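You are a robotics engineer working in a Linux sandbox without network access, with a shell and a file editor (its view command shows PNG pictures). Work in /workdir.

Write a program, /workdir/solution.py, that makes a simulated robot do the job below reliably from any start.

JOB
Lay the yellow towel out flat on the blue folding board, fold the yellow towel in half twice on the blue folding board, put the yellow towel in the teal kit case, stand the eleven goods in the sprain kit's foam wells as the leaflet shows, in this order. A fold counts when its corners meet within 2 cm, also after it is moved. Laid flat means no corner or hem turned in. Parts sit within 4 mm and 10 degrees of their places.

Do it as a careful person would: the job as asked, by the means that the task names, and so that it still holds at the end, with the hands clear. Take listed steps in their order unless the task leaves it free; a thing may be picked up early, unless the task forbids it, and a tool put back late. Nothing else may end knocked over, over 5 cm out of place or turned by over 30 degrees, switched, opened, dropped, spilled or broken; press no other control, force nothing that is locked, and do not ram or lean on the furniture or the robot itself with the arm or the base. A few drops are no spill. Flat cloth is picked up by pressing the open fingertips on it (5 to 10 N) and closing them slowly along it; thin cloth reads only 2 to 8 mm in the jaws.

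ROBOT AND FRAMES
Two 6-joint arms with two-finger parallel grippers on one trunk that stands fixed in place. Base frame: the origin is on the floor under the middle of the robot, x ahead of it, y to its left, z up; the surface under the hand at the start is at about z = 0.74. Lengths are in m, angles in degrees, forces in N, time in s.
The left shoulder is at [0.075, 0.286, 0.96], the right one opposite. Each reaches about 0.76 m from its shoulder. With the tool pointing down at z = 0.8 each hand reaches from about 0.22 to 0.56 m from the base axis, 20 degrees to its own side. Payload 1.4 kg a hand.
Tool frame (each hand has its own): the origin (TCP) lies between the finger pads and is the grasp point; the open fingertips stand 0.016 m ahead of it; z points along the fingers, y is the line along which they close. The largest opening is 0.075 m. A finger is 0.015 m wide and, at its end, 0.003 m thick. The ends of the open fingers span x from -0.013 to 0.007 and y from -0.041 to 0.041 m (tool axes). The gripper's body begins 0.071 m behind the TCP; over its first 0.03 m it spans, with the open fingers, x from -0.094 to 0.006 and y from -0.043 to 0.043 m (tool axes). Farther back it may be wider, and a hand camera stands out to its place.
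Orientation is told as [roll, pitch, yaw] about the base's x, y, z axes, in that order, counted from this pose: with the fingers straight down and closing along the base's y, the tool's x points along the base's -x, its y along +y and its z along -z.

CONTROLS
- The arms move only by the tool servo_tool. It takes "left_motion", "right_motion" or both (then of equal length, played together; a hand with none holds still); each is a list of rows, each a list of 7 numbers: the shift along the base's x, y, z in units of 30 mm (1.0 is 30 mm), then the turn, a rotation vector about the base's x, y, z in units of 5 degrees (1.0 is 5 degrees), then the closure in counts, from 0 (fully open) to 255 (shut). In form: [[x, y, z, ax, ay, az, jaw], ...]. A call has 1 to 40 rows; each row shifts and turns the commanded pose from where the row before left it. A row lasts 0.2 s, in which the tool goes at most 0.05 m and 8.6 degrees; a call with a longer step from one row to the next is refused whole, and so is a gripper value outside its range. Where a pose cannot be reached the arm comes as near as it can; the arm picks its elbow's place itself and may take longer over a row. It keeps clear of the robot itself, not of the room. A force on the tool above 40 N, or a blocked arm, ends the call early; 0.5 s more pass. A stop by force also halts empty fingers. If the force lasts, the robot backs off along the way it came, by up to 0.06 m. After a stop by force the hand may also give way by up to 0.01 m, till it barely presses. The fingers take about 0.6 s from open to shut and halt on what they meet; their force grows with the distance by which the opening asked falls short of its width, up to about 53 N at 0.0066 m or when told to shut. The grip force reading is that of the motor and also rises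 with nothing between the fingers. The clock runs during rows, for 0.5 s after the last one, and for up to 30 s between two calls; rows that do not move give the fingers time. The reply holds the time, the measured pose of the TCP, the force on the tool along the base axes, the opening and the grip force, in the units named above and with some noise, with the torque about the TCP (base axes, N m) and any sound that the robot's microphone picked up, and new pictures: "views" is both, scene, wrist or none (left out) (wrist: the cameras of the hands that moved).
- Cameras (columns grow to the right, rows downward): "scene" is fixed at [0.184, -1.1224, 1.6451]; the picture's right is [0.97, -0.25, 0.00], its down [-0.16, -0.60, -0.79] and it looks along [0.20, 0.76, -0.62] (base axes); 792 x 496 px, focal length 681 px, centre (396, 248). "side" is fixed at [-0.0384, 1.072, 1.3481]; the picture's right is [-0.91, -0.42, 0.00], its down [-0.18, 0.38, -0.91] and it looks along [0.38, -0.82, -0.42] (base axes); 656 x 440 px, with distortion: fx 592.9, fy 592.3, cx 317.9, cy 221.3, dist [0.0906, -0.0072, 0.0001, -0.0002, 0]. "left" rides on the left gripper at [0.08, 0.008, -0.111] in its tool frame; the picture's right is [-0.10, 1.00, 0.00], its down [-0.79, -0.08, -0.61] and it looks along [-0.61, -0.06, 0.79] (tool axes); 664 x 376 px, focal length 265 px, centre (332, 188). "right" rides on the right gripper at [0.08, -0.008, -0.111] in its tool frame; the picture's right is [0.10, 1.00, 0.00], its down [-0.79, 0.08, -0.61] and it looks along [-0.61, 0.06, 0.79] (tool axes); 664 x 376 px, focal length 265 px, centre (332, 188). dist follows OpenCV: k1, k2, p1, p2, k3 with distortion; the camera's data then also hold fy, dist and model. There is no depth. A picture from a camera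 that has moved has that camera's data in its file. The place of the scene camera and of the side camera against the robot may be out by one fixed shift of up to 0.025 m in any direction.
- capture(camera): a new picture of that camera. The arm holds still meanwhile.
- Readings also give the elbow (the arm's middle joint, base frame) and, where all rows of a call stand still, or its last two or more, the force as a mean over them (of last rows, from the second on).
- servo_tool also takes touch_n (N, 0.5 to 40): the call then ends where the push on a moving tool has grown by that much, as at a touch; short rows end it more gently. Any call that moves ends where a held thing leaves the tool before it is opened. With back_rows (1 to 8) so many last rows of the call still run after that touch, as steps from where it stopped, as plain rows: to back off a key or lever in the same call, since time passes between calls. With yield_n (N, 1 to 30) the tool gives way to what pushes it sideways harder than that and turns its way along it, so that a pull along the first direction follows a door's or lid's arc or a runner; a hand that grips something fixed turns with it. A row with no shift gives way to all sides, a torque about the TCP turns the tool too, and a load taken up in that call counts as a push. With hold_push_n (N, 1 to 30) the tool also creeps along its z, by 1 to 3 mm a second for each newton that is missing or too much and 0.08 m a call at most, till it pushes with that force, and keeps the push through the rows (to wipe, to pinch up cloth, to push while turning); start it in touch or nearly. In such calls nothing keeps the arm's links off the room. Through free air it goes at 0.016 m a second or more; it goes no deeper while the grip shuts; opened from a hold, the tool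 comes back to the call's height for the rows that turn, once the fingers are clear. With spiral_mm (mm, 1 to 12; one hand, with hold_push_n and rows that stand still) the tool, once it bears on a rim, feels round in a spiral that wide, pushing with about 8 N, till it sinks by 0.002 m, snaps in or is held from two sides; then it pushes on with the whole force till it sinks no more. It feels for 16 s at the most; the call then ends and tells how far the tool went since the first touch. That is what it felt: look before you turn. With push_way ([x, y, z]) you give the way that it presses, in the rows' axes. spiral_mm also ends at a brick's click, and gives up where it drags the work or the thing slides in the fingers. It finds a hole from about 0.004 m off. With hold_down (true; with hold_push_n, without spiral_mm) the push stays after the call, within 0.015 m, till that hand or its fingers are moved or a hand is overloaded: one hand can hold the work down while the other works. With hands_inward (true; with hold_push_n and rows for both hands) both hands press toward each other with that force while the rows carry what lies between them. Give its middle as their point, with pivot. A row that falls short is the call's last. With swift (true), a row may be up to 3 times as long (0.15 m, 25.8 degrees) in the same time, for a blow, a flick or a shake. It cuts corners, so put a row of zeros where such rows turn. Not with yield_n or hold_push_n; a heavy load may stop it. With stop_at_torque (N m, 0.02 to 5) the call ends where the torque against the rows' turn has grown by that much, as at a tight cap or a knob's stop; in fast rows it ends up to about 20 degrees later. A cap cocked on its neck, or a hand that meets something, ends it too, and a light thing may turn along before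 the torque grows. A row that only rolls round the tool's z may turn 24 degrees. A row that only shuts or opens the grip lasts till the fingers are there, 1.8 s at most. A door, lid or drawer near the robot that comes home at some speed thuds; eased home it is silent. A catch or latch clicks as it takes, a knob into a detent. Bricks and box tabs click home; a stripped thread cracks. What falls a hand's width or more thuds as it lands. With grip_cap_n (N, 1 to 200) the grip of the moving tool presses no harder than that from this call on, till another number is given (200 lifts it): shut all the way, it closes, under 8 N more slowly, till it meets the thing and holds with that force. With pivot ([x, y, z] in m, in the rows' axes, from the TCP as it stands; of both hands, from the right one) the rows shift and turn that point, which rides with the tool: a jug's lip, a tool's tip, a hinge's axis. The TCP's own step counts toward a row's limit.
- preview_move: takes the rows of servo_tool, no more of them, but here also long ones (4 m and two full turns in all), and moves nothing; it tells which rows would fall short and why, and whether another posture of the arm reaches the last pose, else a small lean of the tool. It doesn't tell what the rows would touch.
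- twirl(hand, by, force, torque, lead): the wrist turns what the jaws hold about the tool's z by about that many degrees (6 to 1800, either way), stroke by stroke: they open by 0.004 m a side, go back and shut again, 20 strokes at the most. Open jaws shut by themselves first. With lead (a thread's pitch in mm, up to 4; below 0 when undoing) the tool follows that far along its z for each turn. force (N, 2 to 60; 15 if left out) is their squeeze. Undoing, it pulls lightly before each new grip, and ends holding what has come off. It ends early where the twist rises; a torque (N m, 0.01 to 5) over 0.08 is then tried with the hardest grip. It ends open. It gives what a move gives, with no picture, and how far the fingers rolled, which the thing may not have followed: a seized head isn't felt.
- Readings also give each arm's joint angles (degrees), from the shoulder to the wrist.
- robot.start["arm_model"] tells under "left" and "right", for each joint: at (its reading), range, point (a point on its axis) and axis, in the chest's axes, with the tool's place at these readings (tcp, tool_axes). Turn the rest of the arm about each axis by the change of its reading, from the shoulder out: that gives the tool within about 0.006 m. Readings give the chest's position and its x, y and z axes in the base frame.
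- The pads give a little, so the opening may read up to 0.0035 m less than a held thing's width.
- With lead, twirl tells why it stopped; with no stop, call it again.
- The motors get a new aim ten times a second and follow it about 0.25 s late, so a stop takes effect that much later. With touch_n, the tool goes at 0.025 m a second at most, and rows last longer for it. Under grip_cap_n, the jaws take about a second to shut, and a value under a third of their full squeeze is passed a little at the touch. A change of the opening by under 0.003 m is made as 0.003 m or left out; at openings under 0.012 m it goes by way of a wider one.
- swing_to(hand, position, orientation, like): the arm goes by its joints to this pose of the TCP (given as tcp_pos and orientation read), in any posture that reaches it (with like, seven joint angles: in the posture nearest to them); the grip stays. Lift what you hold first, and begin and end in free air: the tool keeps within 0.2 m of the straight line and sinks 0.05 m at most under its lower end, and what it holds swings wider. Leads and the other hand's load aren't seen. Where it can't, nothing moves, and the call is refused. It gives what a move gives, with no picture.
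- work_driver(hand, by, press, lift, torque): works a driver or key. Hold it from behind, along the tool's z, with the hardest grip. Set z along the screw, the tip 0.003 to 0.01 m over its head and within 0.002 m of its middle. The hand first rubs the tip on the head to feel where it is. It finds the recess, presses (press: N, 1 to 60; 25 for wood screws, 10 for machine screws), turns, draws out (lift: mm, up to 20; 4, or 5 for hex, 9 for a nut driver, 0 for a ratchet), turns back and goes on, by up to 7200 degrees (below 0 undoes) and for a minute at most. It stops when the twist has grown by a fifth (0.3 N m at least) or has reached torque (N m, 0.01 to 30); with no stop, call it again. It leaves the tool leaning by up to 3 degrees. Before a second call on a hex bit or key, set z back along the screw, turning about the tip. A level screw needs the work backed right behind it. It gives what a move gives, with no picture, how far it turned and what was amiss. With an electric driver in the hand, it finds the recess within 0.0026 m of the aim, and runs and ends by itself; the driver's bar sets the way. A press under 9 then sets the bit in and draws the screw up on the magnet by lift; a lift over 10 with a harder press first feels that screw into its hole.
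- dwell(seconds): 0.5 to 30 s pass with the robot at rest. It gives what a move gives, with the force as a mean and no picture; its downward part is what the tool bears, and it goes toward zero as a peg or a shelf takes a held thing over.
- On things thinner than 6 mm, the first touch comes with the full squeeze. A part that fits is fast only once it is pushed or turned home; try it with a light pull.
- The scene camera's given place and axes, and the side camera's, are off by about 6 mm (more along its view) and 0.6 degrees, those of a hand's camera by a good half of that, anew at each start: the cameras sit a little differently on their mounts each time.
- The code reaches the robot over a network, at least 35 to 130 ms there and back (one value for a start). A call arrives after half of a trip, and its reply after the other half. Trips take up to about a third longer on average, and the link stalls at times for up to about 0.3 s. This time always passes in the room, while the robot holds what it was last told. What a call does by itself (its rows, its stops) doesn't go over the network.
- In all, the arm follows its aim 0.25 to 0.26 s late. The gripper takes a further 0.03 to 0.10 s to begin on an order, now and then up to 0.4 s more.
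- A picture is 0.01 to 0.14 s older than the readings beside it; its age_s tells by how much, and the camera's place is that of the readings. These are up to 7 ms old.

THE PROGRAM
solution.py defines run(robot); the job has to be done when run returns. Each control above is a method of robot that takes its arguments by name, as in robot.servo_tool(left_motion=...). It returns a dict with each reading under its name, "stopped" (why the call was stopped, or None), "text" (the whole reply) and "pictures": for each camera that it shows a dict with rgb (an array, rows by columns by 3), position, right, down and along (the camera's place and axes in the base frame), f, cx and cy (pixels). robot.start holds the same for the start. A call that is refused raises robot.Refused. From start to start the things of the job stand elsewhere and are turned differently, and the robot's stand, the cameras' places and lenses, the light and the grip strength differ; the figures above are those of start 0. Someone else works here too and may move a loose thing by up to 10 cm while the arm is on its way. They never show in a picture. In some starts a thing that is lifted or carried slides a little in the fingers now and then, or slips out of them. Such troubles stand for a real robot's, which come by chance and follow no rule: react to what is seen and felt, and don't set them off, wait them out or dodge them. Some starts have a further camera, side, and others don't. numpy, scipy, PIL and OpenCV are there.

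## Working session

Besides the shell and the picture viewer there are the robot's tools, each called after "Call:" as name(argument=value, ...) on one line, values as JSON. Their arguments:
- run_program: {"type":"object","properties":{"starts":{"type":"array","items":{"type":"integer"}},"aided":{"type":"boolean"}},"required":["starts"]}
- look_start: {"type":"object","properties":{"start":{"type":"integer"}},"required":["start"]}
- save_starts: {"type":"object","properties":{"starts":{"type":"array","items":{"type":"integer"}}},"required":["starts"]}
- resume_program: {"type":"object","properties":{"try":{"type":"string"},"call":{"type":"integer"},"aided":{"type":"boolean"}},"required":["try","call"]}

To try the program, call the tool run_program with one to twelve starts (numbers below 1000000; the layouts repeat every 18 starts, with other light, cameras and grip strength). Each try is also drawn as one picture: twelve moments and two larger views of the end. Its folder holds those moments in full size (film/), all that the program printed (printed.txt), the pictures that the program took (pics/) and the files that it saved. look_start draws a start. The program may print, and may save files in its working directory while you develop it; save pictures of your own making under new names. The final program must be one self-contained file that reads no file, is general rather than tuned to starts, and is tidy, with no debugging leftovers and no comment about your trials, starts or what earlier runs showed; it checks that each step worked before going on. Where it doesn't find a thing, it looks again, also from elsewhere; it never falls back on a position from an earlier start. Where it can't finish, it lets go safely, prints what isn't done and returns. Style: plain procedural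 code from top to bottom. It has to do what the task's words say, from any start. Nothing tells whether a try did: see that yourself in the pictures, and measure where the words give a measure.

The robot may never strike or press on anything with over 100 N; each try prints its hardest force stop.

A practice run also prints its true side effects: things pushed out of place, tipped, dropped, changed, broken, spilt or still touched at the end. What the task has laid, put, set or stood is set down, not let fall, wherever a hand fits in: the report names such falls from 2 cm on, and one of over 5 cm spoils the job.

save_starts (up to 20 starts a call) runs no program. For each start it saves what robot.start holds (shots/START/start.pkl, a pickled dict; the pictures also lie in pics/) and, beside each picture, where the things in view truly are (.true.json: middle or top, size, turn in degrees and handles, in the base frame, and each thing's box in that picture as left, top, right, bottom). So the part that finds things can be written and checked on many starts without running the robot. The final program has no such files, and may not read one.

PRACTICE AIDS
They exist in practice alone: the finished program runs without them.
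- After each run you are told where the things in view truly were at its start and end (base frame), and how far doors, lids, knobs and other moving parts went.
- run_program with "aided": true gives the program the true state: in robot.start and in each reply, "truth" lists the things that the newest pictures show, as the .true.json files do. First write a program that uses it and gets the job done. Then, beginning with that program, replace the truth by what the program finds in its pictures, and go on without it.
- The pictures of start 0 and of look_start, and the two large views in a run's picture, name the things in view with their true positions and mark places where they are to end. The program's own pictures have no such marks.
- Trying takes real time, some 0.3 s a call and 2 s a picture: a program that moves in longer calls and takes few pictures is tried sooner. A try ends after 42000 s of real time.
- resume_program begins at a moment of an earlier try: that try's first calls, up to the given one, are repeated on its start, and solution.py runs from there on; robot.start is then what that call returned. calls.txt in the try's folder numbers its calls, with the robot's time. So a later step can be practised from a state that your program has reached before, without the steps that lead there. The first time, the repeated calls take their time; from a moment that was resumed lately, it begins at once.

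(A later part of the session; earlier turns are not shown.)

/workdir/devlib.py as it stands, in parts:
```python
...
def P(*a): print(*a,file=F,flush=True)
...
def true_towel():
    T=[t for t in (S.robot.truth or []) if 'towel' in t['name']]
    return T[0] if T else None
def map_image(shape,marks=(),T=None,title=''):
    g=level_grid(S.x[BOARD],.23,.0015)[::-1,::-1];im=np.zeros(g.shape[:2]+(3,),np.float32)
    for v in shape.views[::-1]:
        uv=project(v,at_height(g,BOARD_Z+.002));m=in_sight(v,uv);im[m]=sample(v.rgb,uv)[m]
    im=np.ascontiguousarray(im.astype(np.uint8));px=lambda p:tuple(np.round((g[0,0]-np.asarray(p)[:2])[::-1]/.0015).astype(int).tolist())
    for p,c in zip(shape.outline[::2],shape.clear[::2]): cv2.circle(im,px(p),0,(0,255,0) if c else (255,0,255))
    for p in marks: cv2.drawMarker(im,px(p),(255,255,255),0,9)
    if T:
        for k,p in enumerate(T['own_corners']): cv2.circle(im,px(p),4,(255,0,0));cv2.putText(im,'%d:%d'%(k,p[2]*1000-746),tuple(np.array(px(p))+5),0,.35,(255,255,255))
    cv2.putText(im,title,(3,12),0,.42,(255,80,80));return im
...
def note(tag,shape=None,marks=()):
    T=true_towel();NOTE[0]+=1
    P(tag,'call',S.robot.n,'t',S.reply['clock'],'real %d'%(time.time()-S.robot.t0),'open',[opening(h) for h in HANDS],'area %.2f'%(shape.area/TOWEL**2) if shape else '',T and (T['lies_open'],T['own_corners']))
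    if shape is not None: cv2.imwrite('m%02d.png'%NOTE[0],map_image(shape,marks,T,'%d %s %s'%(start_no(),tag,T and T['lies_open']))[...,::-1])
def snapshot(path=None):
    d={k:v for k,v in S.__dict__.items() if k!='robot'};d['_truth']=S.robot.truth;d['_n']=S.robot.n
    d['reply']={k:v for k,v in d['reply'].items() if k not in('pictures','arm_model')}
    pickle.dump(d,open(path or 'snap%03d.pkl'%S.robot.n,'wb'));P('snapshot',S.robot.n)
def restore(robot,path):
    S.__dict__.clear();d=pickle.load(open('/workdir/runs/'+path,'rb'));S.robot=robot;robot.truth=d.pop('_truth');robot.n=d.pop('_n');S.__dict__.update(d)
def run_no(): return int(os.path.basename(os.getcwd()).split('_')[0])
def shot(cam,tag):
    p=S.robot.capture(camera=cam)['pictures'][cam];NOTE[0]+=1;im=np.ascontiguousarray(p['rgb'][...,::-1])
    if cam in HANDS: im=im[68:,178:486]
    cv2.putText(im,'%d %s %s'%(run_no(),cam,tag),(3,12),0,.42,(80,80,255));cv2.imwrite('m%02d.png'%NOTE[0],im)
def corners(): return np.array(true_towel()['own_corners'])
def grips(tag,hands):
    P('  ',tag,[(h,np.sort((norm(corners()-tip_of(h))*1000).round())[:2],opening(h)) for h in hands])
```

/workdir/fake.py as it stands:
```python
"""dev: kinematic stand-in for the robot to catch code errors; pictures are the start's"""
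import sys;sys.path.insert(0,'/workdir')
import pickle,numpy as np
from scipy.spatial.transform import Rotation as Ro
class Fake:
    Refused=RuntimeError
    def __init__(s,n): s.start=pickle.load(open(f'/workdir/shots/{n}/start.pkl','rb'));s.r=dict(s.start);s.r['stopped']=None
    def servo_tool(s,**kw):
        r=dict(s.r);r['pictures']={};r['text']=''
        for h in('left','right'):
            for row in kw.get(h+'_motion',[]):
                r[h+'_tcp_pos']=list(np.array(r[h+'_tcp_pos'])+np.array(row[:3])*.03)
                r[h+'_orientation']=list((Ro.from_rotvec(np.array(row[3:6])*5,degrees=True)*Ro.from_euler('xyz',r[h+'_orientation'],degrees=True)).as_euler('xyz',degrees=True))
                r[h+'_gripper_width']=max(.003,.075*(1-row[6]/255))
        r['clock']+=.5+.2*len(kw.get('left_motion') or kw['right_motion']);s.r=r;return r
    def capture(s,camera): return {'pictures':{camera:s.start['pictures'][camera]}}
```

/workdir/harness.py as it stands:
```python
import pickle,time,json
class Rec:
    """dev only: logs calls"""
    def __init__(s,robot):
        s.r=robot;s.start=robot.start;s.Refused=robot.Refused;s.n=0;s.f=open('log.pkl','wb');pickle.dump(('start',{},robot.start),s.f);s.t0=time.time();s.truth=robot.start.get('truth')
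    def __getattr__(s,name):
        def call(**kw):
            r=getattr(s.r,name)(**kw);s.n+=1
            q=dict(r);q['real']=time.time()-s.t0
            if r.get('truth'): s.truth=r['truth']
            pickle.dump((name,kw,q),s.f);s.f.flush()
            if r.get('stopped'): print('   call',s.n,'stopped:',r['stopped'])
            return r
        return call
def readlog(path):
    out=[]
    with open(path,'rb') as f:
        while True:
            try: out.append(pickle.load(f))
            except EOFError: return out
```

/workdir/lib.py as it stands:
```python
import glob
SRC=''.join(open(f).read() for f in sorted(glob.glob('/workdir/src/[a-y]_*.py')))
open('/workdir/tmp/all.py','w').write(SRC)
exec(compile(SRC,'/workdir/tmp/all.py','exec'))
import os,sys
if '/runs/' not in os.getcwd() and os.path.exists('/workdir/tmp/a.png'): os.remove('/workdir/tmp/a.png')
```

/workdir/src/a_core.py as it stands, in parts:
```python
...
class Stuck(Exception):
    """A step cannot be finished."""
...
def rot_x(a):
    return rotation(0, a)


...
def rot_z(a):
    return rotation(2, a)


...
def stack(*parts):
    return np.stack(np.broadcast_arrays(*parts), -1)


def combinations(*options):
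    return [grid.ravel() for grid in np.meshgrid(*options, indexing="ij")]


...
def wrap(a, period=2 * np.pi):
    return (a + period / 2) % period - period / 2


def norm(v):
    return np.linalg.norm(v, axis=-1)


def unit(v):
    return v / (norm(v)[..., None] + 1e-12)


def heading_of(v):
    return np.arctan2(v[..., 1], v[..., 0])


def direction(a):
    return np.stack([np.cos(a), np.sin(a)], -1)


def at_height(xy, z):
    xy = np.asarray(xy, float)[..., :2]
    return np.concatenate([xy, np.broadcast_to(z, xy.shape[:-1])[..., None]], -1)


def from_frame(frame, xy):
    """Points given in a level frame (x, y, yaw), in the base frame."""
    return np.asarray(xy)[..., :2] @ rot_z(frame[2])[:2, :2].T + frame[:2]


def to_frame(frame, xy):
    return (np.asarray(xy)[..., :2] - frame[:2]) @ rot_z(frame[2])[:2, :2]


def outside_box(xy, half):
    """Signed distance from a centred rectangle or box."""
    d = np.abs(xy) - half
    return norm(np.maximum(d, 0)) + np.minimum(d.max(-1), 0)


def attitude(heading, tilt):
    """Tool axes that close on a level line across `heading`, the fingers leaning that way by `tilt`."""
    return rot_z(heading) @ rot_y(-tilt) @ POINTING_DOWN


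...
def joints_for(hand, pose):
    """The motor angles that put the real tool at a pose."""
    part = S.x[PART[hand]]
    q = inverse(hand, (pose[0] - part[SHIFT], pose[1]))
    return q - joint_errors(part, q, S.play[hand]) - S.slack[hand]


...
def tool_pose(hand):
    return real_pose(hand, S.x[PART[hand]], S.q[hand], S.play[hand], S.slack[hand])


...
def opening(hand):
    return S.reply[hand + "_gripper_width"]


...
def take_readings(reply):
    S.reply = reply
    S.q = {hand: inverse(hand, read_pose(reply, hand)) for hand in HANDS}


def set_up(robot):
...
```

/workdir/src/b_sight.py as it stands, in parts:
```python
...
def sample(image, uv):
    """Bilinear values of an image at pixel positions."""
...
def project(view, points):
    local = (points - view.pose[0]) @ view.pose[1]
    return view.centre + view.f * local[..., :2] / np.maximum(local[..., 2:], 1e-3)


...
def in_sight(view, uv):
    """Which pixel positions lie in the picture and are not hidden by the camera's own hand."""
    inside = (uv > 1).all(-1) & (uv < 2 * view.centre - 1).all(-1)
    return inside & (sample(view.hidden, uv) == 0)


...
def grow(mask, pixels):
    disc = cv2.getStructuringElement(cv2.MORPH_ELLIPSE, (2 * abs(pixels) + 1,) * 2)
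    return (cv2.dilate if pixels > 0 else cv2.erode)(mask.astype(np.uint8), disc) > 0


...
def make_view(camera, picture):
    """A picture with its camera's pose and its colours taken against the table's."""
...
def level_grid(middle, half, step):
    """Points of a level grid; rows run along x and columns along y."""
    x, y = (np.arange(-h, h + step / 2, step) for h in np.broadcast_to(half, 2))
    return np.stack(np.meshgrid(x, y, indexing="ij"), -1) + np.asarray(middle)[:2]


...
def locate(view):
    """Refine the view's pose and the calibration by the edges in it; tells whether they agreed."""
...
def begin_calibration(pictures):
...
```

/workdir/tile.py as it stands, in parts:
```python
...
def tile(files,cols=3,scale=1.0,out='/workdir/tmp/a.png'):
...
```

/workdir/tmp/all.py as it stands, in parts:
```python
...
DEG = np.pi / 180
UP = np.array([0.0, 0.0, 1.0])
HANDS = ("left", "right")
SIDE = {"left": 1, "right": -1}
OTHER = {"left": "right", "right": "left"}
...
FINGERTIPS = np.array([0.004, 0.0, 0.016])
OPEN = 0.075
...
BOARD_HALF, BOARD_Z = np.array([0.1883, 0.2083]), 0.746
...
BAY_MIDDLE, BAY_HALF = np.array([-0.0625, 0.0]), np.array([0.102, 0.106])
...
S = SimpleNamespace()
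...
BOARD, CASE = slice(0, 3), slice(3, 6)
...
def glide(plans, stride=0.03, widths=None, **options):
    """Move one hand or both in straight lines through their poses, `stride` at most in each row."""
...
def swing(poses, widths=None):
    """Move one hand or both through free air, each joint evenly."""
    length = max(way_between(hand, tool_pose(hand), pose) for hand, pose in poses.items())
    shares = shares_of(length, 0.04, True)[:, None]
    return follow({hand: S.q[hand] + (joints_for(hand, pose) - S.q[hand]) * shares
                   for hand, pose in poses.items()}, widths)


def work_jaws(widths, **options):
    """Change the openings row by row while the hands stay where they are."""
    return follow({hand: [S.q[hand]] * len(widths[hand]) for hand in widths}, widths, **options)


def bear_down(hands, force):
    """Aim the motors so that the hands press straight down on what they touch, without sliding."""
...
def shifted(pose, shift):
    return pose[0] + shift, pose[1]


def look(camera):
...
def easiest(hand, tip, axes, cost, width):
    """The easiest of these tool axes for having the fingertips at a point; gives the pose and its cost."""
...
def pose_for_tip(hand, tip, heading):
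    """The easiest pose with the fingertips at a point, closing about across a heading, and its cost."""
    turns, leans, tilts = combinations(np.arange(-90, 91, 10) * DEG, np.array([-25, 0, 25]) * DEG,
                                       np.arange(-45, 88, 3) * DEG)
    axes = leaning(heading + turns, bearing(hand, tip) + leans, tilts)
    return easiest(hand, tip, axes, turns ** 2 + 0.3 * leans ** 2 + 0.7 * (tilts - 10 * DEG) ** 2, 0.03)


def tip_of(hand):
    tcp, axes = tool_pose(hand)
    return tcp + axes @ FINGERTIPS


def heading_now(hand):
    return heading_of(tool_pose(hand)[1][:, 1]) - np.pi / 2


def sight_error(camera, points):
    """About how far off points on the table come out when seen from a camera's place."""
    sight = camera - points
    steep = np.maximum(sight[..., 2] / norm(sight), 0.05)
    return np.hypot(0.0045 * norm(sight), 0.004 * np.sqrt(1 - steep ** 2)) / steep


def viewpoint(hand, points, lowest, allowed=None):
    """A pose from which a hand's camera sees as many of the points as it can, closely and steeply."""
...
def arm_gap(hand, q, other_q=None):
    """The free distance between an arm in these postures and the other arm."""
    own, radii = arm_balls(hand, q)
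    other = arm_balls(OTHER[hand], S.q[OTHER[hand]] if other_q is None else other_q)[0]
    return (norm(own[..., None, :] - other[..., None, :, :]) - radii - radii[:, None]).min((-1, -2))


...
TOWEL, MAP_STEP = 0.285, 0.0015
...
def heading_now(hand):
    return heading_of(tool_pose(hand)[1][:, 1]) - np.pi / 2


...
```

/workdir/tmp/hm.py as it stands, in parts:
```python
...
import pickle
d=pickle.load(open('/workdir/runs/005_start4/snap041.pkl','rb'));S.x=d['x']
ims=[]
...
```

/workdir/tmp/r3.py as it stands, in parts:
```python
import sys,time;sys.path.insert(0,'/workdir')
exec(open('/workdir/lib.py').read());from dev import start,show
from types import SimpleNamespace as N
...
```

```bash
cd /workdir && cat > src/d_cloth_sight.py <<'EOF'


# -------------------------------------------------------------------------------------- seeing the towel

TOWEL_SIDES, CLOTH, MAP_STEP = np.array([0.27, 0.30]), 0.0035, 0.0015


def patch(middle, half):
    return level_grid(middle, half, np.min(half) / 3).reshape(-1, 2)


def towel_shape(views, top=BOARD_Z + CLOTH):
    """The towel's outline as points 2 mm apart, anticlockwise, and which of them were clearly seen."""
    grid = level_grid(S.x[BOARD] - [0, 0.1, 0], BOARD_HALF + [0.1, 0.2], MAP_STEP)
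    towel, ground, sure = np.zeros((3,) + grid.shape[:2], bool)
    for view in views:
        free = np.zeros(grid.shape[:2], bool)
        for z in (BOARD_Z, top):
            uv = project(view, at_height(grid, z))
            seen, yellow = in_sight(view, uv), sample(view.yellow, uv) > 0.45
            towel |= seen & yellow
            free |= seen & ~yellow & (sample(grow(view.blue | view.teal | view.pale, 2), uv) > 0.5)
        ground |= free
        sure |= free & (sight_error(view.pose[0], at_height(grid, BOARD_Z)) < 0.007)
    patches = ndimage.label(grow(grow(towel & ~ground, -2), 2))[0]
    sizes = np.bincount(patches.ravel(), minlength=2)[1:]
    if sizes.max() * MAP_STEP ** 2 < 0.02 * TOWEL_SIDES.prod():
        return None
    mask = ndimage.binary_fill_holes(towel & ~ground & grow(patches == sizes.argmax() + 1, 4))
    cells = max(cv2.findContours(mask.astype(np.uint8), cv2.RETR_EXTERNAL, cv2.CHAIN_APPROX_NONE)[0], key=len)[:, 0]
    line = ndimage.gaussian_filter1d(grid[cells[:, 1], cells[:, 0]], 1, axis=0, mode="wrap")
    run = np.r_[0, np.cumsum(norm(np.diff(line, axis=0)))]
    even = np.arange(0, run[-1], 0.002)
    clear = grow(sure, 3)[cells[:, 1], cells[:, 0]]
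    return SimpleNamespace(outline=np.c_[np.interp(even, run, line[:, 0]), np.interp(even, run, line[:, 1])],
                           clear=np.interp(even, run, clear) > 0.5,
                           spread=mask.sum() * MAP_STEP ** 2 / TOWEL_SIDES.prod(), views=views)


def cross(a, b):
    return a[..., 0] * b[..., 1] - a[..., 1] * b[..., 0]


def corner_at(shape, index):
    """The outline at an index as a corner: its point, its two hems, and whether it is a clean right angle."""
    tip, middles, hems, waves = shape.outline[index], [], [], []
    for side in (1, -1):
        points = np.take(shape.outline, index + side * np.arange(4, 21), 0, mode="wrap")
        middles.append(points.mean(0))
        hems.append(unit(points[9:].mean(0) - points[:8].mean(0)))
        waves.append(np.abs(cross(points - middles[-1], hems[-1])).max())
    meeting = middles[0] + hems[0] * cross(middles[1] - middles[0], hems[1]) / max(cross(*hems), 1e-3)
    sharp = norm(meeting - tip) < 0.008 and cross(*hems) > np.cos(20 * DEG)
    clean = sharp and max(waves) < 0.003 and np.take(shape.clear, index + np.arange(-12, 13), mode="wrap").all()
    return SimpleNamespace(point=meeting if sharp else tip, hems=hems, index=index, clean=clean)


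def corners_of(shape):
    """Every clearly seen place where the outline bends sharply outward."""
    ahead, behind = (np.roll(shape.outline, count, 0) - shape.outline for count in (-10, 10))
    bend = np.pi - (heading_of(behind) - heading_of(ahead)) % (2 * np.pi)
    peaks = (bend == ndimage.maximum_filter1d(bend, 21, mode="wrap")) & (bend > 35 * DEG) & shape.clear
    return [corner_at(shape, index) for index in np.flatnonzero(peaks)]


def outermost(shape, scores):
    """The corner of the outline that scores highest, clean ones being preferred."""
    best = np.where(shape.clear, scores, scores - 1).argmax()
    rivals = [c for c in corners_of(shape) if scores[c.index] > scores[best] - (0.025 if c.clean else 0.008)]
    return max(rivals, key=lambda c: scores[c.index] + 0.02 * c.clean, default=corner_at(shape, best))


def bulge(shape, a, b):
    """How far the outline strays from the straight line on its way from one corner to the next."""
    points = np.roll(shape.outline, -a.index, 0)[:(b.index - a.index) % len(shape.outline) + 1]
    return np.abs(cross(points - a.point, unit(b.point - a.point))).max()


def four_corners(shape):
    """The outline's near right, far right, far left and near left corners."""
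    yaw = wrap(cv2.minAreaRect(shape.outline.astype(np.float32))[2] * DEG, np.pi / 2)
    return [outermost(shape, shape.outline @ direction(yaw + turn * DEG)) for turn in (-135, -45, 45, 135)]


def sides_of(corners):
    points = np.array([corner.point for corner in corners])
    return norm(np.roll(points, -1, 0) - points)


def lies_flat(shape):
    corners = four_corners(shape)
    missing = min((np.tile(order, 2) - sides_of(corners) for order in (TOWEL_SIDES, TOWEL_SIDES[::-1])), key=norm)
    return (all(corner.clean for corner in corners) and missing.max() < 0.016 and shape.spread > 0.94
            and max(bulge(shape, corners[i - 1], corners[i]) for i in range(4)) < 0.012)


def survey_towel(hand, points, top=BOARD_Z + CLOTH, wanted=None):
    """Look at some points, then from elsewhere until the wanted part of the towel's outline is clear."""
    views, places = [], []
    for _ in range(5):
        pose = viewpoint(hand, at_height(points, BOARD_Z), BOARD_Z + 0.13,
                         lambda tcps: np.all([norm(tcps - place) > 0.04 for place in places], 0))
        places.append(pose[0])
        travel(hand, pose, OPEN)
        views.append(look(hand))
        shape = towel_shape(views, top)
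        if shape is None:
            points = patch(S.x[BOARD][:2] + 0.15 * direction(len(views) * np.pi / 2), 0.12)
            continue
        unclear = ~shape.clear & (wanted(shape.outline) if wanted else True)
        if unclear.sum() < 5:
            break
        points = np.vstack([shape.outline[unclear][::4] + 0.015 * direction(a * np.pi / 2) for a in range(4)])
    if shape is None:
        raise Stuck("the towel is not to be seen")
    return shape


def look_again(hand, corner, top=BOARD_Z + CLOTH, within=0.03):
    """A corner as a hand's camera sees it from where it is now, or None where it shows none."""
    shape = towel_shape([look(hand)], top)
    found = [c for c in corners_of(shape) if norm(c.point - corner.point) < within] if shape else []
    return min(found, key=lambda c: norm(c.point - corner.point), default=None)
EOF
cat > src/e_towel.py <<'EOF'


# ------------------------------------------------------------------------------------ handling the towel

BESIDE, OVERHANG = 0.017, 0.016


class Missed(Exception):
    """A grip did not take, or did not hold."""


def rest_pose(hand):
    heading = 40 * DEG * SIDE[hand]
    return at_height(S.base[hand][:2] + 0.27 * direction(heading), 1.02), attitude(heading, 10 * DEG)


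def travel(hand, pose, width=None):
    """Go to a pose through free air, first rising if the hand is low."""
    if tool_pose(hand)[0][2] < BOARD_Z + 0.08:
        glide({hand: [shifted(tool_pose(hand), (BOARD_Z + 0.1 - tool_pose(hand)[0][2]) * UP)]})
    swing({hand: pose}, None if width is None else {hand: width})


def edge_grip(hand, point, inward, layers=1, turns=(-10, 10), heading=None, depth=None):
    """How to pinch the cloth's edge at a point, with one finger on it and the other just outside."""
    width, dip = 0.03 + 0.007 * layers, (1 + 2.5 * layers) * DEG
    turns, flips, tilts = combinations(np.linspace(*turns, 9) * DEG, [1, -1], np.arange(-40, 60, 2.5) * DEG)
    headings = inward + turns + flips * np.pi / 2
    axes = rot_z(headings) @ rot_x(flips * dip * (depth is None)) @ attitude(0, tilts)
    middles = point + (width / 2 - 0.007 if depth is None else depth) * direction(inward + turns)
    cost = 2 * turns ** 2 + (tilts - 8 * DEG) ** 2 + (0 if heading is None else 0.2 * wrap(headings - heading) ** 2)
    pose, cost = easiest(hand, at_height(middles, BOARD_Z + CLOTH * layers), axes, cost, width)
    return SimpleNamespace(pose=pose, cost=cost, width=width)


def corner_grip(hand, corner, hem, heading=None):
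    """How to pinch one of a corner's two hems, right beside the corner."""
    along = corner.hems[hem]
    inward = heading_of(along) + (np.pi / 2, -np.pi / 2)[hem]
    return edge_grip(hand, corner.point + BESIDE * along, inward, 1, ((-45, 10), (-10, 45))[hem], heading)


def holds_cloth(hand):
    return 0.001 < opening(hand) < 0.04


def hover(grips):
    if not all(np.isfinite(grip.cost) for grip in grips.values()):
        raise Missed("the cloth is out of reach")
    swing({hand: shifted(grip.pose, 0.075 * UP) for hand, grip in grips.items()},
          {hand: grip.width for hand, grip in grips.items()})


def pinch(grips):
    """Press the open fingertips on the cloth, close them slowly and lift a little; tells where they closed."""
    glide({hand: [shifted(grip.pose, 0.04 * UP), shifted(grip.pose, 0.001 * UP)] for hand, grip in grips.items()},
          [0.025, 0.015], free=False)
    for _ in range(3):
        bear_down(grips, 6)
        closing = {hand: np.linspace(opening(hand), 0, 8) for hand in grips}
        if work_jaws(closing, hold_push_n=7, push_way=[0, 0, -1]):
            break
    places = {hand: tip_of(hand)[:2] for hand in grips}
    inward = {hand: 0.004 * unit(tip_of(OTHER[hand]) - tip_of(hand)) * (S.jaw[OTHER[hand]] == 0) for hand in grips}
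    glide({hand: [shifted(tool_pose(hand), 0.035 * UP + inward[hand])] for hand in grips}, 0.015)
    if not all(holds_cloth(hand) for hand in grips):
        raise Missed("the fingers closed on nothing")
    return places


def pinch_corners(choices):
    """Pinch corners, each given with its hem and a heading, after a close look at them."""
    hover({hand: corner_grip(hand, *choice) for hand, choice in choices.items()})
    seen = {hand: look_again(hand, choice[0]) for hand, choice in choices.items()}
    if any(seen[hand] is None and choices[hand][0].clean for hand in choices):
        raise Missed("the corner is not where it was")
    seen = {hand: seen[hand] or choices[hand][0] for hand in choices}
    grips = {hand: corner_grip(hand, seen[hand], *choices[hand][1:]) for hand in choices}
    if not all(np.isfinite(grip.cost) for grip in grips.values()):
        raise Missed("the corner is out of reach")
    return seen, pinch(grips)


def lead(ways, stride=0.03):
    """Lead the fingertips of one hand or both, with the cloth, through stops of (point, heading)."""
    plans = {}
    for hand, stops in ways.items():
        plans[hand], costs = zip(*[pose_for_tip(hand, *stop) for stop in stops])
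        if not np.isfinite(costs).all():
            raise Missed("the towel's way is out of reach")
    if not glide(plans, stride) or not all(holds_cloth(hand) for hand in ways):
        raise Missed("the towel slipped or the arm was stopped")


def let_go(hands, outward=(0, 0)):
    """Open the fingers where they are and draw them out of the cloth."""
    work_jaws({hand: [max(opening(hand), 0.004) + 0.008, max(opening(hand), 0.004) + 0.022] for hand in hands},
              free=False)
    away = at_height(outward, 0.0)
    glide({hand: [shifted(tool_pose(hand), 0.3 * away + 0.025 * UP), shifted(tool_pose(hand), away + 0.09 * UP)]
           for hand in hands}, [0.012, 0.03])


def give_up_grips():
    """Set down whatever the hands still hold of the towel, and clear the board."""
    holding = [hand for hand in HANDS if S.jaw[hand] == 0 and holds_cloth(hand)]
    for hand in holding:
        spot = np.clip(tip_of(hand)[:2], S.x[BOARD][:2] - BOARD_HALF + 0.08, S.x[BOARD][:2] + BOARD_HALF - 0.08)
        options = [pose_for_tip(hand, at_height(xy, BOARD_Z + 0.03), heading_now(hand))
                   for xy in ([spot] if len(holding) == 1 else []) + [tip_of(hand)]]
        glide({hand: [next((pose for pose, cost in options if np.isfinite(cost)), tool_pose(hand))]}, 0.025)
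    if holding:
        let_go(holding)
    for hand in HANDS:
        travel(hand, rest_pose(hand), OPEN)


def lay_out(ends, headings, way, length, drag, low=0.014):
    """Let the cloth hang from the hands, then draw it along `way` over the board till they are at their ends."""
    ways = {}
    for hand, end in ends.items():
        stops = [(length + drag - 0.04, length + 0.03), (length + drag, length + 0.03),
                 (length + drag - 0.025, length), (0.045, low + 0.03), (0, low)]
        ways[hand] = [(at_height(end - back * direction(way), BOARD_Z + z), headings[hand]) for back, z in stops]
        middle = (tip_of(hand) + ways[hand][0][0]) / 2
        ways[hand].insert(0, (at_height((tip_of(hand) + middle) / 2, BOARD_Z + 0.55 * length), heading_now(hand)))
    lead(ways, [0.03, 0.035, 0.015, 0.015, 0.025, 0.02])


# --------------------------------------------------------------------------------- laying the towel flat

def near_right(depth):
    """Where the near right corner of a towel of this depth lies best for both arms."""
    near, right = S.x[BOARD][:2] - BOARD_HALF
    return np.array([np.clip(0.27, near + 0.014, near + 2 * BOARD_HALF[0] - depth - 0.014), right + 0.018])


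def lay_sheet(span, headings):
    """Lay the towel, held beside two neighbouring corners, from the near side of the board to the far side."""
    depth = TOWEL_SIDES[int(span + 2 * BESIDE < TOWEL_SIDES.mean() - 0.004)]
    end = near_right(depth) + [depth - OVERHANG, BESIDE + 0.003]
    lay_out({"right": end, "left": end + [0, span - 0.006]}, headings, 0, depth - OVERHANG, 0.035)
    let_go(HANDS, (0.01, 0))


def draw_tail(shape):
    """Pick the towel up with the left hand and draw it out, so that a corner trails; gives that corner."""
    start = outermost(shape, norm(shape.outline - shape.outline.mean(0)))
    if start.clean:
        grip = min((edge_grip("left", start.point + 0.06 * along, heading_of(along) + turn, depth=0.024)
                    for along, turn in zip(start.hems, (np.pi / 2, -np.pi / 2))), key=lambda grip: grip.cost)
    else:
        grip = edge_grip("left", start.point + 0.026 * unit(shape.outline.mean(0) - start.point), 0, 2, (-80, 80),
                         depth=0)
    hover({"left": grip})
    pinch({"left": grip})
    line = near_right(0.2) + [0.07, 0.04]
    lay_out({"left": line + [0, 0.365]}, {"left": 0}, np.pi / 2, 0.385, 0.08, 0.02)
    held = tip_of("left")[:2]
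    shape = survey_towel("right", patch(line + [0, 0.05], 0.1), wanted=lambda points: points[:, 1] < line[1] + 0.17)
    tail = outermost(shape, norm(shape.outline - held))
    note("tail", shape, [tail.point])
    return tail


def unfurl(shape):
    """Get from a heap to two neighbouring corners: the one that trails, and the one that hangs lowest beside it."""
    tail = draw_tail(shape)
    hem = min((0, 1), key=lambda hem: corner_grip("right", tail, hem).cost)
    if norm(tail.point - tip_of("left")[:2]) < 0.25:
        raise Missed("the towel hangs too short")
    span = norm(pinch_corners({"right": (tail, hem)})[1]["right"] - tip_of("left")[:2])
    grips("C", HANDS)
    end = near_right(0.2) + [0.015, 0.015]
    lay_out({"right": end, "left": end + [0, span - 0.008]}, {"right": 30 * DEG, "left": 0}, np.pi, 0.23, 0.05)
    let_go(["left"])
    shape = survey_towel("left", patch(end + [0.17, span / 2], 0.12), wanted=lambda points: points[:, 0] > end[0] + 0.1)
    apex = outermost(shape, shape.outline[:, 0])
    note("apex", shape, [apex.point])
    place = pinch_corners({"left": (apex, 1, heading_of(apex.hems[1]) + np.pi)})[1]["left"]
    grips("B", HANDS)
    span = np.clip(norm(place - tip_of("right")[:2]), *TOWEL_SIDES - 2 * BESIDE - 0.005)
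    P("span", norm(place - tip_of("right")[:2]))
    lay_sheet(span, {"right": 10 * DEG, "left": 90 * DEG})


def best_hem(shape):
    """The whole straight hem with two clean corners that the hands can best take, as a choice for each hand."""
    corners, best, choice = [corner for corner in corners_of(shape) if corner.clean], np.inf, None
    for left, right in zip(corners, corners[1:] + corners[:1]):
        length = norm(left.point - right.point)
        if TOWEL_SIDES[0] - 0.035 < length < TOWEL_SIDES[1] + 0.012 and bulge(shape, left, right) < 0.025:
            for pair in ({"left": (left, 0), "right": (right, 1)}, {"left": (right, 1), "right": (left, 0)}):
                way = heading_of(pair["left"][0].point - pair["right"][0].point)
                pair = {hand: (*pair[hand], way) for hand in HANDS}
                takes = [corner_grip(hand, *pair[hand]) for hand in HANDS]
                gap = arm_gap("left", *[joints_for(hand, take.pose) for hand, take in zip(HANDS, takes)])
                cost = sum(take.cost for take in takes) + wrap(way - np.pi / 2) ** 2
                if cost < best and gap > 0.02 and abs(wrap(way - np.pi / 2)) < 105 * DEG:
                    best, choice = cost, pair
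    return choice


def ready_to_fold(shape):
    """Whether the towel lies flat, on the board, and where the hands can fold it."""
    corners = four_corners(shape)
    points = np.array([corner.point for corner in corners])
    return (lies_flat(shape) and outside_box(to_frame(S.x[BOARD], points), BOARD_HALF).max() < FLAT_MARGIN
            and abs(heading_of(points[1] - points[0])) < 20 * DEG
            and np.isfinite(corner_grip("right", corners[0], 1).cost)
            and pose_for_tip("right", at_height(points[1] + [-OVERHANG, BESIDE], BOARD_Z + 0.014), np.pi / 2)[1] < 1.5)


FLAT_MARGIN = 0.004


def lay_flat():
    """Work on the towel until it lies flat on the board; gives its shape."""
    relaid = 0
    for _ in range(16):
        give_up_grips()
        shape = survey_towel("left", patch(near_right(0.285) + 0.14, 0.15))
        note("whole %d" % lies_flat(shape), shape, [c.point for c in corners_of(shape) if c.clean])
        if ready_to_fold(shape):
            return shape
        choice = best_hem(shape) if shape.spread > 0.6 and relaid < 3 else None
        relaid = relaid + 1 if choice else 0
        try:
            if choice:
                places = pinch_corners(choice)[1]
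                grips("pair", HANDS)
                lay_sheet(norm(places["left"] - places["right"]), dict.fromkeys(HANDS, np.pi / 2))
            else:
                unfurl(shape)
        except Missed as why:
            P("missed:", why, S.reply["stopped"], [opening(h) for h in HANDS])
    raise Stuck("the towel does not come to lie flat")


# ------------------------------------------------------------------------------------- folding the towel

def arc(start, end, headings, high, low, shares):
    """Stops on a bow from one point to another."""
    return [(at_height(start + (end - start) * share, BOARD_Z + low + high * np.sin(np.pi * share) ** 0.8),
             headings[0] + wrap(headings[1] - headings[0]) * share) for share in shares]


def first_fold(shape):
    """Fold the near hem onto the far one, with a hand beside each corner."""
    corners = four_corners(shape)
    way = heading_of(corners[3].point - corners[0].point)
    starts, places = pinch_corners({"right": (corners[0], 1, way), "left": (corners[3], 0, way)})
    grips("fold", HANDS)
    goals = {"right": corners[1], "left": corners[2]}
    beside = {hand: (places[hand] - starts[hand].point) @ direction(way) for hand in HANDS}
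    for shares in ((0.12, 0.3, 0.5), (0.7, 0.87, 0.96, 1)):
        hem = heading_of(goals["left"].point - goals["right"].point)
        ends = {hand: goals[hand].point + beside[hand] * direction(hem) + OVERHANG * direction(hem + np.pi / 2)
                for hand in HANDS}
        excess = max(norm(ends["left"] - ends["right"]) - norm(places["left"] - places["right"]) + 0.002, 0)
        slack = {hand: -SIDE[hand] * (excess / 2 + 0.003 * (shares[-1] < 1)) * direction(hem) for hand in HANDS}
        lead({hand: arc(places[hand] + slack[hand], ends[hand] + slack[hand], (way, hem), 0.08, 0.013, shares)
              for hand in HANDS}, 0.022)
        if shares[-1] < 1:
            goals = {hand: look_again(hand, goals[hand]) or goals[hand] for hand in HANDS}
            P("goals", [goals[h].point for h in HANDS], corners_true())
    P("ends", ends, beside, [tip_of(h) for h in HANDS])
    let_go(HANDS, 0.01 * direction(hem - np.pi / 2))


def pinch_side(shape, first, layers):
    """Pinch all layers in the middle of the side that follows one of the four corners; tells where."""
    for step in range(2):
        corners = four_corners(shape)
        a, b = corners[first].point, corners[(first + 1) % 4].point
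        grip = edge_grip("left", (a + b) / 2, heading_of(b - a) + np.pi / 2, layers, (-25, 25))
        if step == 0:
            hover({"left": grip})
            shape = towel_shape(shape.views + [look("left")], BOARD_Z + layers * CLOTH)
    return corners, pinch({"left": grip})["left"]


def second_fold(shape):
    """Fold the strip's left end onto its right end."""
    corners, place = pinch_side(shape, 2, 2)
    grips("fold2", ["left"]); shot("left", "fold2")
    near_right, far_right, far_left, near_left = (corner.point for corner in corners)
    start, goal = heading_of(far_left - near_left), heading_of(far_right - near_right)
    end = far_right + (place - far_left) @ direction(start) * direction(goal) + OVERHANG * direction(goal + np.pi / 2)
    headings = heading_now("left"), heading_now("left") + goal - start
    lead({"left": arc(place, end, headings, 0.085, 0.019, (0.12, 0.3, 0.5, 0.7, 0.87, 0.96, 1))}, 0.02)
    P("end", end, tip_of("left")); shot("left", "end2")
    let_go(["left"], 0.01 * direction(goal - np.pi / 2))


def put_in_case(shape):
    """Carry the folded towel by its hems and lay it in the case's bay."""
    corners, place = pinch_side(shape, 0, 4)
    grips("carry", ["left"]); shot("left", "carry")
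    length = sides_of(corners)[[1, 3]].mean() - OVERHANG
    yaw = S.x[CASE][2]
    turn = wrap(yaw - heading_of(corners[1].point - corners[0].point), np.pi / 2)
    end = from_frame(S.x[CASE], BAY_MIDDLE + [0, OVERHANG / 2 - length / 2 - 0.005])
    lay_out({"left": end}, {"left": heading_now("left") + turn}, yaw - np.pi / 2, length + 0.02, 0.01, 0.02)
    shot("left", "laid")
    let_go(["left"], 0.008 * direction(yaw - np.pi / 2))
EOF
python3 - <<'EOF'
p='/workdir/devlib.py';s=open(p).read()
s=s.replace("'area %.2f'%(shape.area/TOWEL**2) if shape else ''","'spread %.2f views %s clear %.2f'%(shape.spread,[int(v.located) for v in shape.views],shape.clear.mean()) if shape else ''")
s=s.replace("def corners(): ","def corners_true(): ").replace("norm(corners()-tip_of(h))","norm(corners_true()-tip_of(h))")
s=s.replace("def grips(tag,hands):\n","def grips(tag,hands):\n    S.robot.capture(camera='scene')\n")
s=s.replace("g=level_grid(S.x[BOARD],.23,.0015)","g=level_grid(from_frame(S.x[CASE],BAY_MIDDLE) if 'bay' in title else S.x[BOARD],.23,.0015)")
s+='''def gaps(tag,shape):
    C=corners_true();D=norm(C[:,None]-C)*1000
    r=cv2.minAreaRect(shape.outline.astype(np.float32))
    P('GAPS',tag,np.sort(D[np.triu_indices(4,1)]).round(),'rect',np.round(r[1],4),'sides',sides_of(four_corners(shape)))
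'''
open(p,'w').write(s)
EOF
sed -i 's/\bgrips("/report("/g' src/e_towel.py; sed -i 's/^def grips(/def report(/' devlib.py
cat > solution.py <<'EOF'
import sys,os;sys.path.insert(0,'/workdir')
exec(open('/workdir/lib.py').read());exec(open('/workdir/devlib.py').read())
_pinch=pinch
def pinch(grips):
    r=_pinch(grips);P('  pinch slide',[((r[h]-(g.pose[0]+g.pose[1]@FINGERTIPS)[:2])*1000).round(1) for h,g in grips.items()],'tilt',[round(np.arccos(-g.pose[1][2,2])/DEG) for g in grips.values()],[opening(h) for h in grips]);return r
def job():
    global FLAT_MARGIN
    FLAT_MARGIN=.015
    shape=lay_flat();first_fold(shape);give_up_grips()
    mid=shape.outline.mean(0)
    shape=survey_towel('left',patch(mid+[.065,0],(.08,.16)),BOARD_Z+2*CLOTH);note('fold1',shape);gaps('1',shape)
    second_fold(shape)
    shape=survey_towel('left',patch(mid+[.065,-.075],.085),BOARD_Z+4*CLOTH);note('fold2',shape);gaps('2',shape)
    put_in_case(shape)
    shape=survey_towel('left',patch(from_frame(S.x[CASE],BAY_MIDDLE),.1),BOARD_Z+4*CLOTH);note('bay',shape);gaps('3',shape)
def run(robot):
    restore(Rec(robot),'005_start4/snap041.pkl');S.fingers_seen=set()
    try: job()
    except Exception: P(traceback.format_exc()[-900:]);P(S.reply['stopped'],S.reply['text'][:300])
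EOF
cat > tmp/t5.py <<'EOF'
import sys,time;sys.path.insert(0,'/workdir')
exec(open('/workdir/lib.py').read());exec(open('/workdir/devlib.py').read())
from types import SimpleNamespace as N
restore(N(),'005_start4/snap041.pkl');S.fingers_seen=set()
L=readlog('/workdir/runs/005_start4/log.pkl');V=[]
for i in(39,41):
    take_readings(L[i-1][2]);v=make_view('left',L[i][2]['pictures']['left']);locate(v);V.append(v)
t=time.time();sh=towel_shape(V);print(time.time()-t,sh.spread,sh.clear.mean(),lies_flat(sh),sides_of(four_corners(sh)))
for c in corners_of(sh): print(c)
print(best_hem(sh))
cv2.imwrite('/workdir/tmp/a.png',cv2.resize(map_image(sh,[c.point for c in four_corners(sh)],true_towel())[...,::-1],None,fx=2,fy=2))
EOF
python3 tmp/t5.py
```

```text
0.17939209938049316 0.9917777777777778 0.9230769230769231 False [0.271 0.285 0.269 0.295]
namespace(point=array([0.269, 0.048]), hems=[array([0.997, 0.077]), array([0.05 , 0.999])], index=np.int64(4), clean=np.False_)
namespace(point=array([0.54 , 0.042]), hems=[array([0.137, 0.991]), array([-0.957, -0.29 ])], index=np.int64(146), clean=np.False_)
namespace(point=array([0.287, 0.343]), hems=[array([ 0.059, -0.998]), array([ 0.997, -0.074])], index=np.int64(426), clean=np.True_)
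None
```

View /workdir/tmp/a.png

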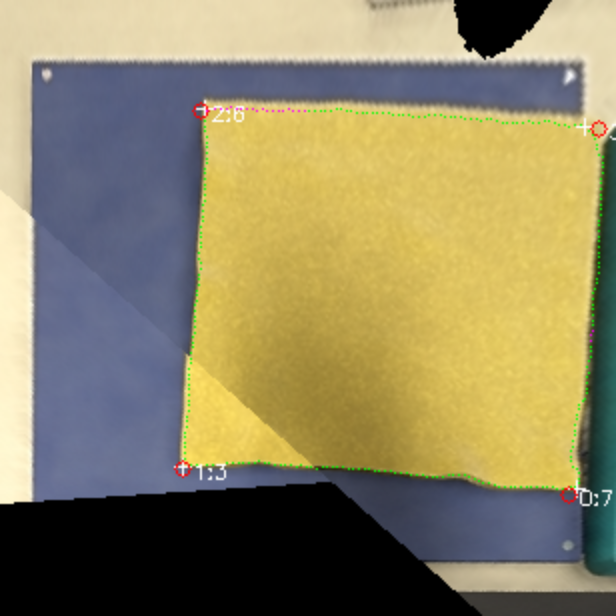

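```bash
cd /workdir && cat > solution.py <<'EOF'
import sys,os;sys.path.insert(0,'/workdir')
exec(open('/workdir/lib.py').read());exec(open('/workdir/devlib.py').read())
_pinch=pinch
def pinch(grips):
    try: r=_pinch(grips)
    except Missed: P('  pinch missed',[opening(h) for h in grips],S.reply['stopped']);raise
    P('  pinch slide',[((r[h]-(g.pose[0]+g.pose[1]@FINGERTIPS)[:2])*1000).round(1) for h,g in grips.items()],'tilt',[round(np.arccos(-g.pose[1][2,2])/DEG) for g in grips.values()],[opening(h) for h in grips]);return r
_give=give_up_grips
def give_up_grips():
    if S.reply['clock']>250 and not hasattr(S,'flat'): raise Stuck('dev time')
    _give()
def job():
    shape=lay_flat();S.flat=1;snapshot();first_fold(shape);give_up_grips()
    mid=shape.outline.mean(0)
    shape=survey_towel('left',patch(mid+[.065,0],(.08,.16)),BOARD_Z+2*CLOTH);note('fold1',shape);gaps('1',shape)
    second_fold(shape)
    shape=survey_towel('left',patch(mid+[.065,-.075],.085),BOARD_Z+4*CLOTH);note('fold2',shape);gaps('2',shape)
    put_in_case(shape)
    shape=survey_towel('left',patch(from_frame(S.x[CASE],BAY_MIDDLE),.1),BOARD_Z+4*CLOTH);note('bay',shape);gaps('3',shape)
def run(robot):
    robot=Rec(robot);set_up(robot);begin_calibration(robot.start['pictures'])
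    try: job()
    except Exception: P(traceback.format_exc()[-700:]);P(S.reply['stopped'],S.reply['text'][:200])
EOF
cat > tmp/dry.py <<'EOF'
import sys,os,numpy as np,cv2;sys.path.insert(0,'/workdir')
import fake
for s in map(int,sys.argv[1:]):
    os.makedirs(f'/workdir/tmp/runs/000_start{s}',exist_ok=True);os.chdir(f'/workdir/tmp/runs/000_start{s}')
    M={'__name__':'m'};exec(compile(open('/workdir/solution.py').read(),'solution.py','exec'),M);S=M['S'];G={'n':0}
    def look(cam):
        if 'poly' not in G: G['poly']=S.x[:2]+.09*M['direction'](np.arange(7)*.9)
        v=M['SimpleNamespace'](camera=cam,f=S.lens[cam][0],centre=S.lens[cam][1],located=1);tcp,ax=M['tool_pose'](cam);pl,tu=M['camera_mount'](cam,S.x);v.pose=(tcp+ax@pl,ax@tu)
        v.hidden=M['hand_outline'](cam,M['opening'](cam));uv=np.stack(np.meshgrid(np.arange(664)+.5,np.arange(376)+.5),-1);xy=M['on_level'](v,uv,.748)[...,:2]
        p=G['poly'];v.yellow=(M['cross'](np.roll(p,-1,0)-p,xy[...,None,:]-p)>0).all(-1);v.blue=v.teal=v.pale=~v.yellow;v.rgb=np.stack([v.yellow*200.]*3,-1);return v
    M['look']=look;lay=M['lay_out']
    def lay_out(ends,hd,way,length,*a):
        lay(ends,hd,way,length,*a);A=np.array
        if len(ends)==1 and way>0: e=ends['left'];G['poly']=e+A([[0,0],[-.06,-.29],[0,-.35],[.06,-.29]])
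        elif len(ends)==1: G['poly']=ends['left']+A([[-.07,-.01],[.07,-.01],[.07,.14],[-.07,.14]])
        elif way>1: r,l=ends['right'],ends['left'];G['poly']=A([r,r+[.19,.19],l])
        else:
            G['n']+=1;r=ends['right'];w,d=(.27,.3) if s%2 else (.3,.27);G['poly']=r+[.016,-.017]+A([[-d,0],[0,0],[0,w],[-d,w]])
            if G['n']==1: p=G['poly'];G['poly']=A([p[0],p[1]-[.05,0],p[1]+[0,.05],p[2],p[3]])
    M['lay_out']=lay_out
    def wrapf(name,f):
        old=M[name]
        def new(sh): old(sh);G['poly']=f(G['poly'].copy())
        M[name]=new
    def f1(p): p[[0,3]]=(p[[0,3]]+p[[1,2]])/2;return p
    def f2(p): p[[2,3]]=(p[[2,3]]+p[[1,0]])/2;return p
    wrapf('first_fold',f1);wrapf('second_fold',f2)
    M['true_towel']=lambda:{'own_corners':np.zeros((4,3)).tolist(),'lies_open':0}
    M['run'](fake.Fake(s));t=open('dev.txt').read();print(s,S.reply['clock'],[l[:150] for l in t.split('\n') if l.startswith(('missed','GAPS 3')) or 'Error' in l or 'Stuck' in l or 'Missed' in l][-3:],t[-500:] if 'Error' in t else '')
EOF
sed -i "s/return {'pictures':{camera:s.start\['pictures'\]\[camera\]}}/return {'pictures':{camera:s.start['pictures'][camera]},'stopped':None}/; s/r\[h+'_gripper_width'\]=max/r[h+'_gripper_width']=max/" fake.py
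python3 - <<'EOF'
p='/workdir/fake.py';s=open(p).read()
s=s.replace("        r['clock']+=","""        for h in('left','right'):
            if h+'_motion' in kw and 'hold_push_n' in kw: r[h+'_tcp_pos'][2]+=.02
        r['clock']+=""")
open(p,'w').write(s)
EOF
time python3 tmp/dry.py 0 3 10 7; cat tmp/runs/000_start10/dev.txt | cut -c1-150
```

```text
0 221.0999999999999 ['GAPS 3 [0. 0. 0. 0. 0. 0.] rect [0.141 0.132] sides [0.13  0.14  0.129 0.14 ]'] 
3 215.00000000000006 ['GAPS 3 [0. 0. 0. 0. 0. 0.] rect [0.132 0.142] sides [0.131 0.138 0.133 0.135]'] 
10 224.29999999999998 ['GAPS 3 [0. 0. 0. 0. 0. 0.] rect [0.134 0.143] sides [0.132 0.141 0.131 0.142]'] 
7 222.59999999999997 ['GAPS 3 [0. 0. 0. 0. 0. 0.] rect [0.136 0.145] sides [0.135 0.14  0.131 0.145]'] 
whole 0 call 4 t 10.4 real 2 open [0.075, 0.075] spread 0.27 views [1, 1] clear 1.00 (0, [[0.0, 0.0, 0.0], [0.0, 0.0, 0.0], [0.0, 0.0, 0.0], [0.0, 0.0
  pinch slide [array([-22.4,  -4.1])] tilt [8] [0.003]
tail call 13 t 43.900000000000006 real 2 open [0.003, 0.075] spread 0.21 views [1] clear 0.91 (0, [[0.0, 0.0, 0.0], [0.0, 0.0, 0.0], [0.0, 0.0, 0.0], 
  pinch slide [array([-20.3, -45. ])] tilt [40] [0.003]
   C [('left', array([1009., 1009.]), 0.003), ('right', array([877., 877.]), 0.003)]
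apex call 24 t 70.7 real 3 open [0.075, 0.003] spread 0.41 views [1, 1] clear 0.94 (0, [[0.0, 0.0, 0.0], [0.0, 0.0, 0.0], [0.0, 0.0, 0.0], [0.0, 0.0, 
  pinch slide [array([-17.9,   0.3])] tilt [8] [0.003]
   B [('left', array([996., 996.]), 0.003), ('right', array([809., 809.]), 0.003)]
span 0.24920641378412547
whole 0 call 38 t 107.80000000000001 real 3 open [0.075, 0.075] spread 0.97 views [1, 1] clear 1.00 (0, [[0.0, 0.0, 0.0], [0.0, 0.0, 0.0], [0.0, 0.0, 
  pinch slide [array([-12.7, -10.9]), array([-12.2, -31.3])] tilt [8, 25] [0.003, 0.003]
   pair [('left', array([964., 964.]), 0.003), ('right', array([856., 856.]), 0.003)]
whole 1 call 52 t 147.5 real 5 open [0.075, 0.075] spread 0.99 views [1, 1, 1] clear 1.00 (0, [[0.0, 0.0, 0.0], [0.0, 0.0, 0.0], [0.0, 0.0, 0.0], [0.0
snapshot 52
  pinch slide [array([-10.8, -31. ]), array([-10.9, -11.1])] tilt [25, 8] [0.003, 0.003]
   fold [('left', array([964., 964.]), 0.003), ('right', array([859., 859.]), 0.003)]
goals [array([0.547, 0.462]), array([0.546, 0.166])] [[0. 0. 0.]
 [0. 0. 0.]
 [0. 0. 0.]
 [0. 0. 0.]]
ends {'left': array([0.531, 0.434]), 'right': array([0.53 , 0.151])} {'left': np.float64(-0.028113926418437216), 'right': np.float64(-0.01464113348522
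fold1 call 65 t 181.1 real 6 open [0.075, 0.075] spread 0.48 views [1] clear 1.00 (0, [[0.0, 0.0, 0.0], [0.0, 0.0, 0.0], [0.0, 0.0, 0.0], [0.0, 0.0, 0
GAPS 1 [0. 0. 0. 0. 0. 0.] rect [0.13  0.296] sides [0.129 0.295 0.128 0.294]
  pinch slide [array([-23. , -11.4])] tilt [10] [0.003]
   fold2 [('left', array([1030., 1030.]), 0.003)]
end [0.456 0.184] [0.449 0.181 0.75 ]
fold2 call 78 t 202.09999999999997 real 6 open [0.075, 0.075] spread 0.23 views [1, 1] clear 1.00 (0, [[0.0, 0.0, 0.0], [0.0, 0.0, 0.0], [0.0, 0.0, 0.
GAPS 2 [0. 0. 0. 0. 0. 0.] rect [0.144 0.129] sides [0.126 0.141 0.126 0.144]
  pinch slide [array([-20.9,   5. ])] tilt [13] [0.003]
   carry [('left', array([948., 948.]), 0.003)]
bay call 91 t 224.29999999999998 real 7 open [0.075, 0.075] spread 0.24 views [1, 1] clear 1.00 (0, [[0.0, 0.0, 0.0], [0.0, 0.0, 0.0], [0.0, 0.0, 0.0]
GAPS 3 [0. 0. 0. 0. 0. 0.] rect [0.134 0.143] sides [0.132 0.141 0.131 0.142]
real	0m25.823s
user	0m26.050s
sys	0m0.726s
```

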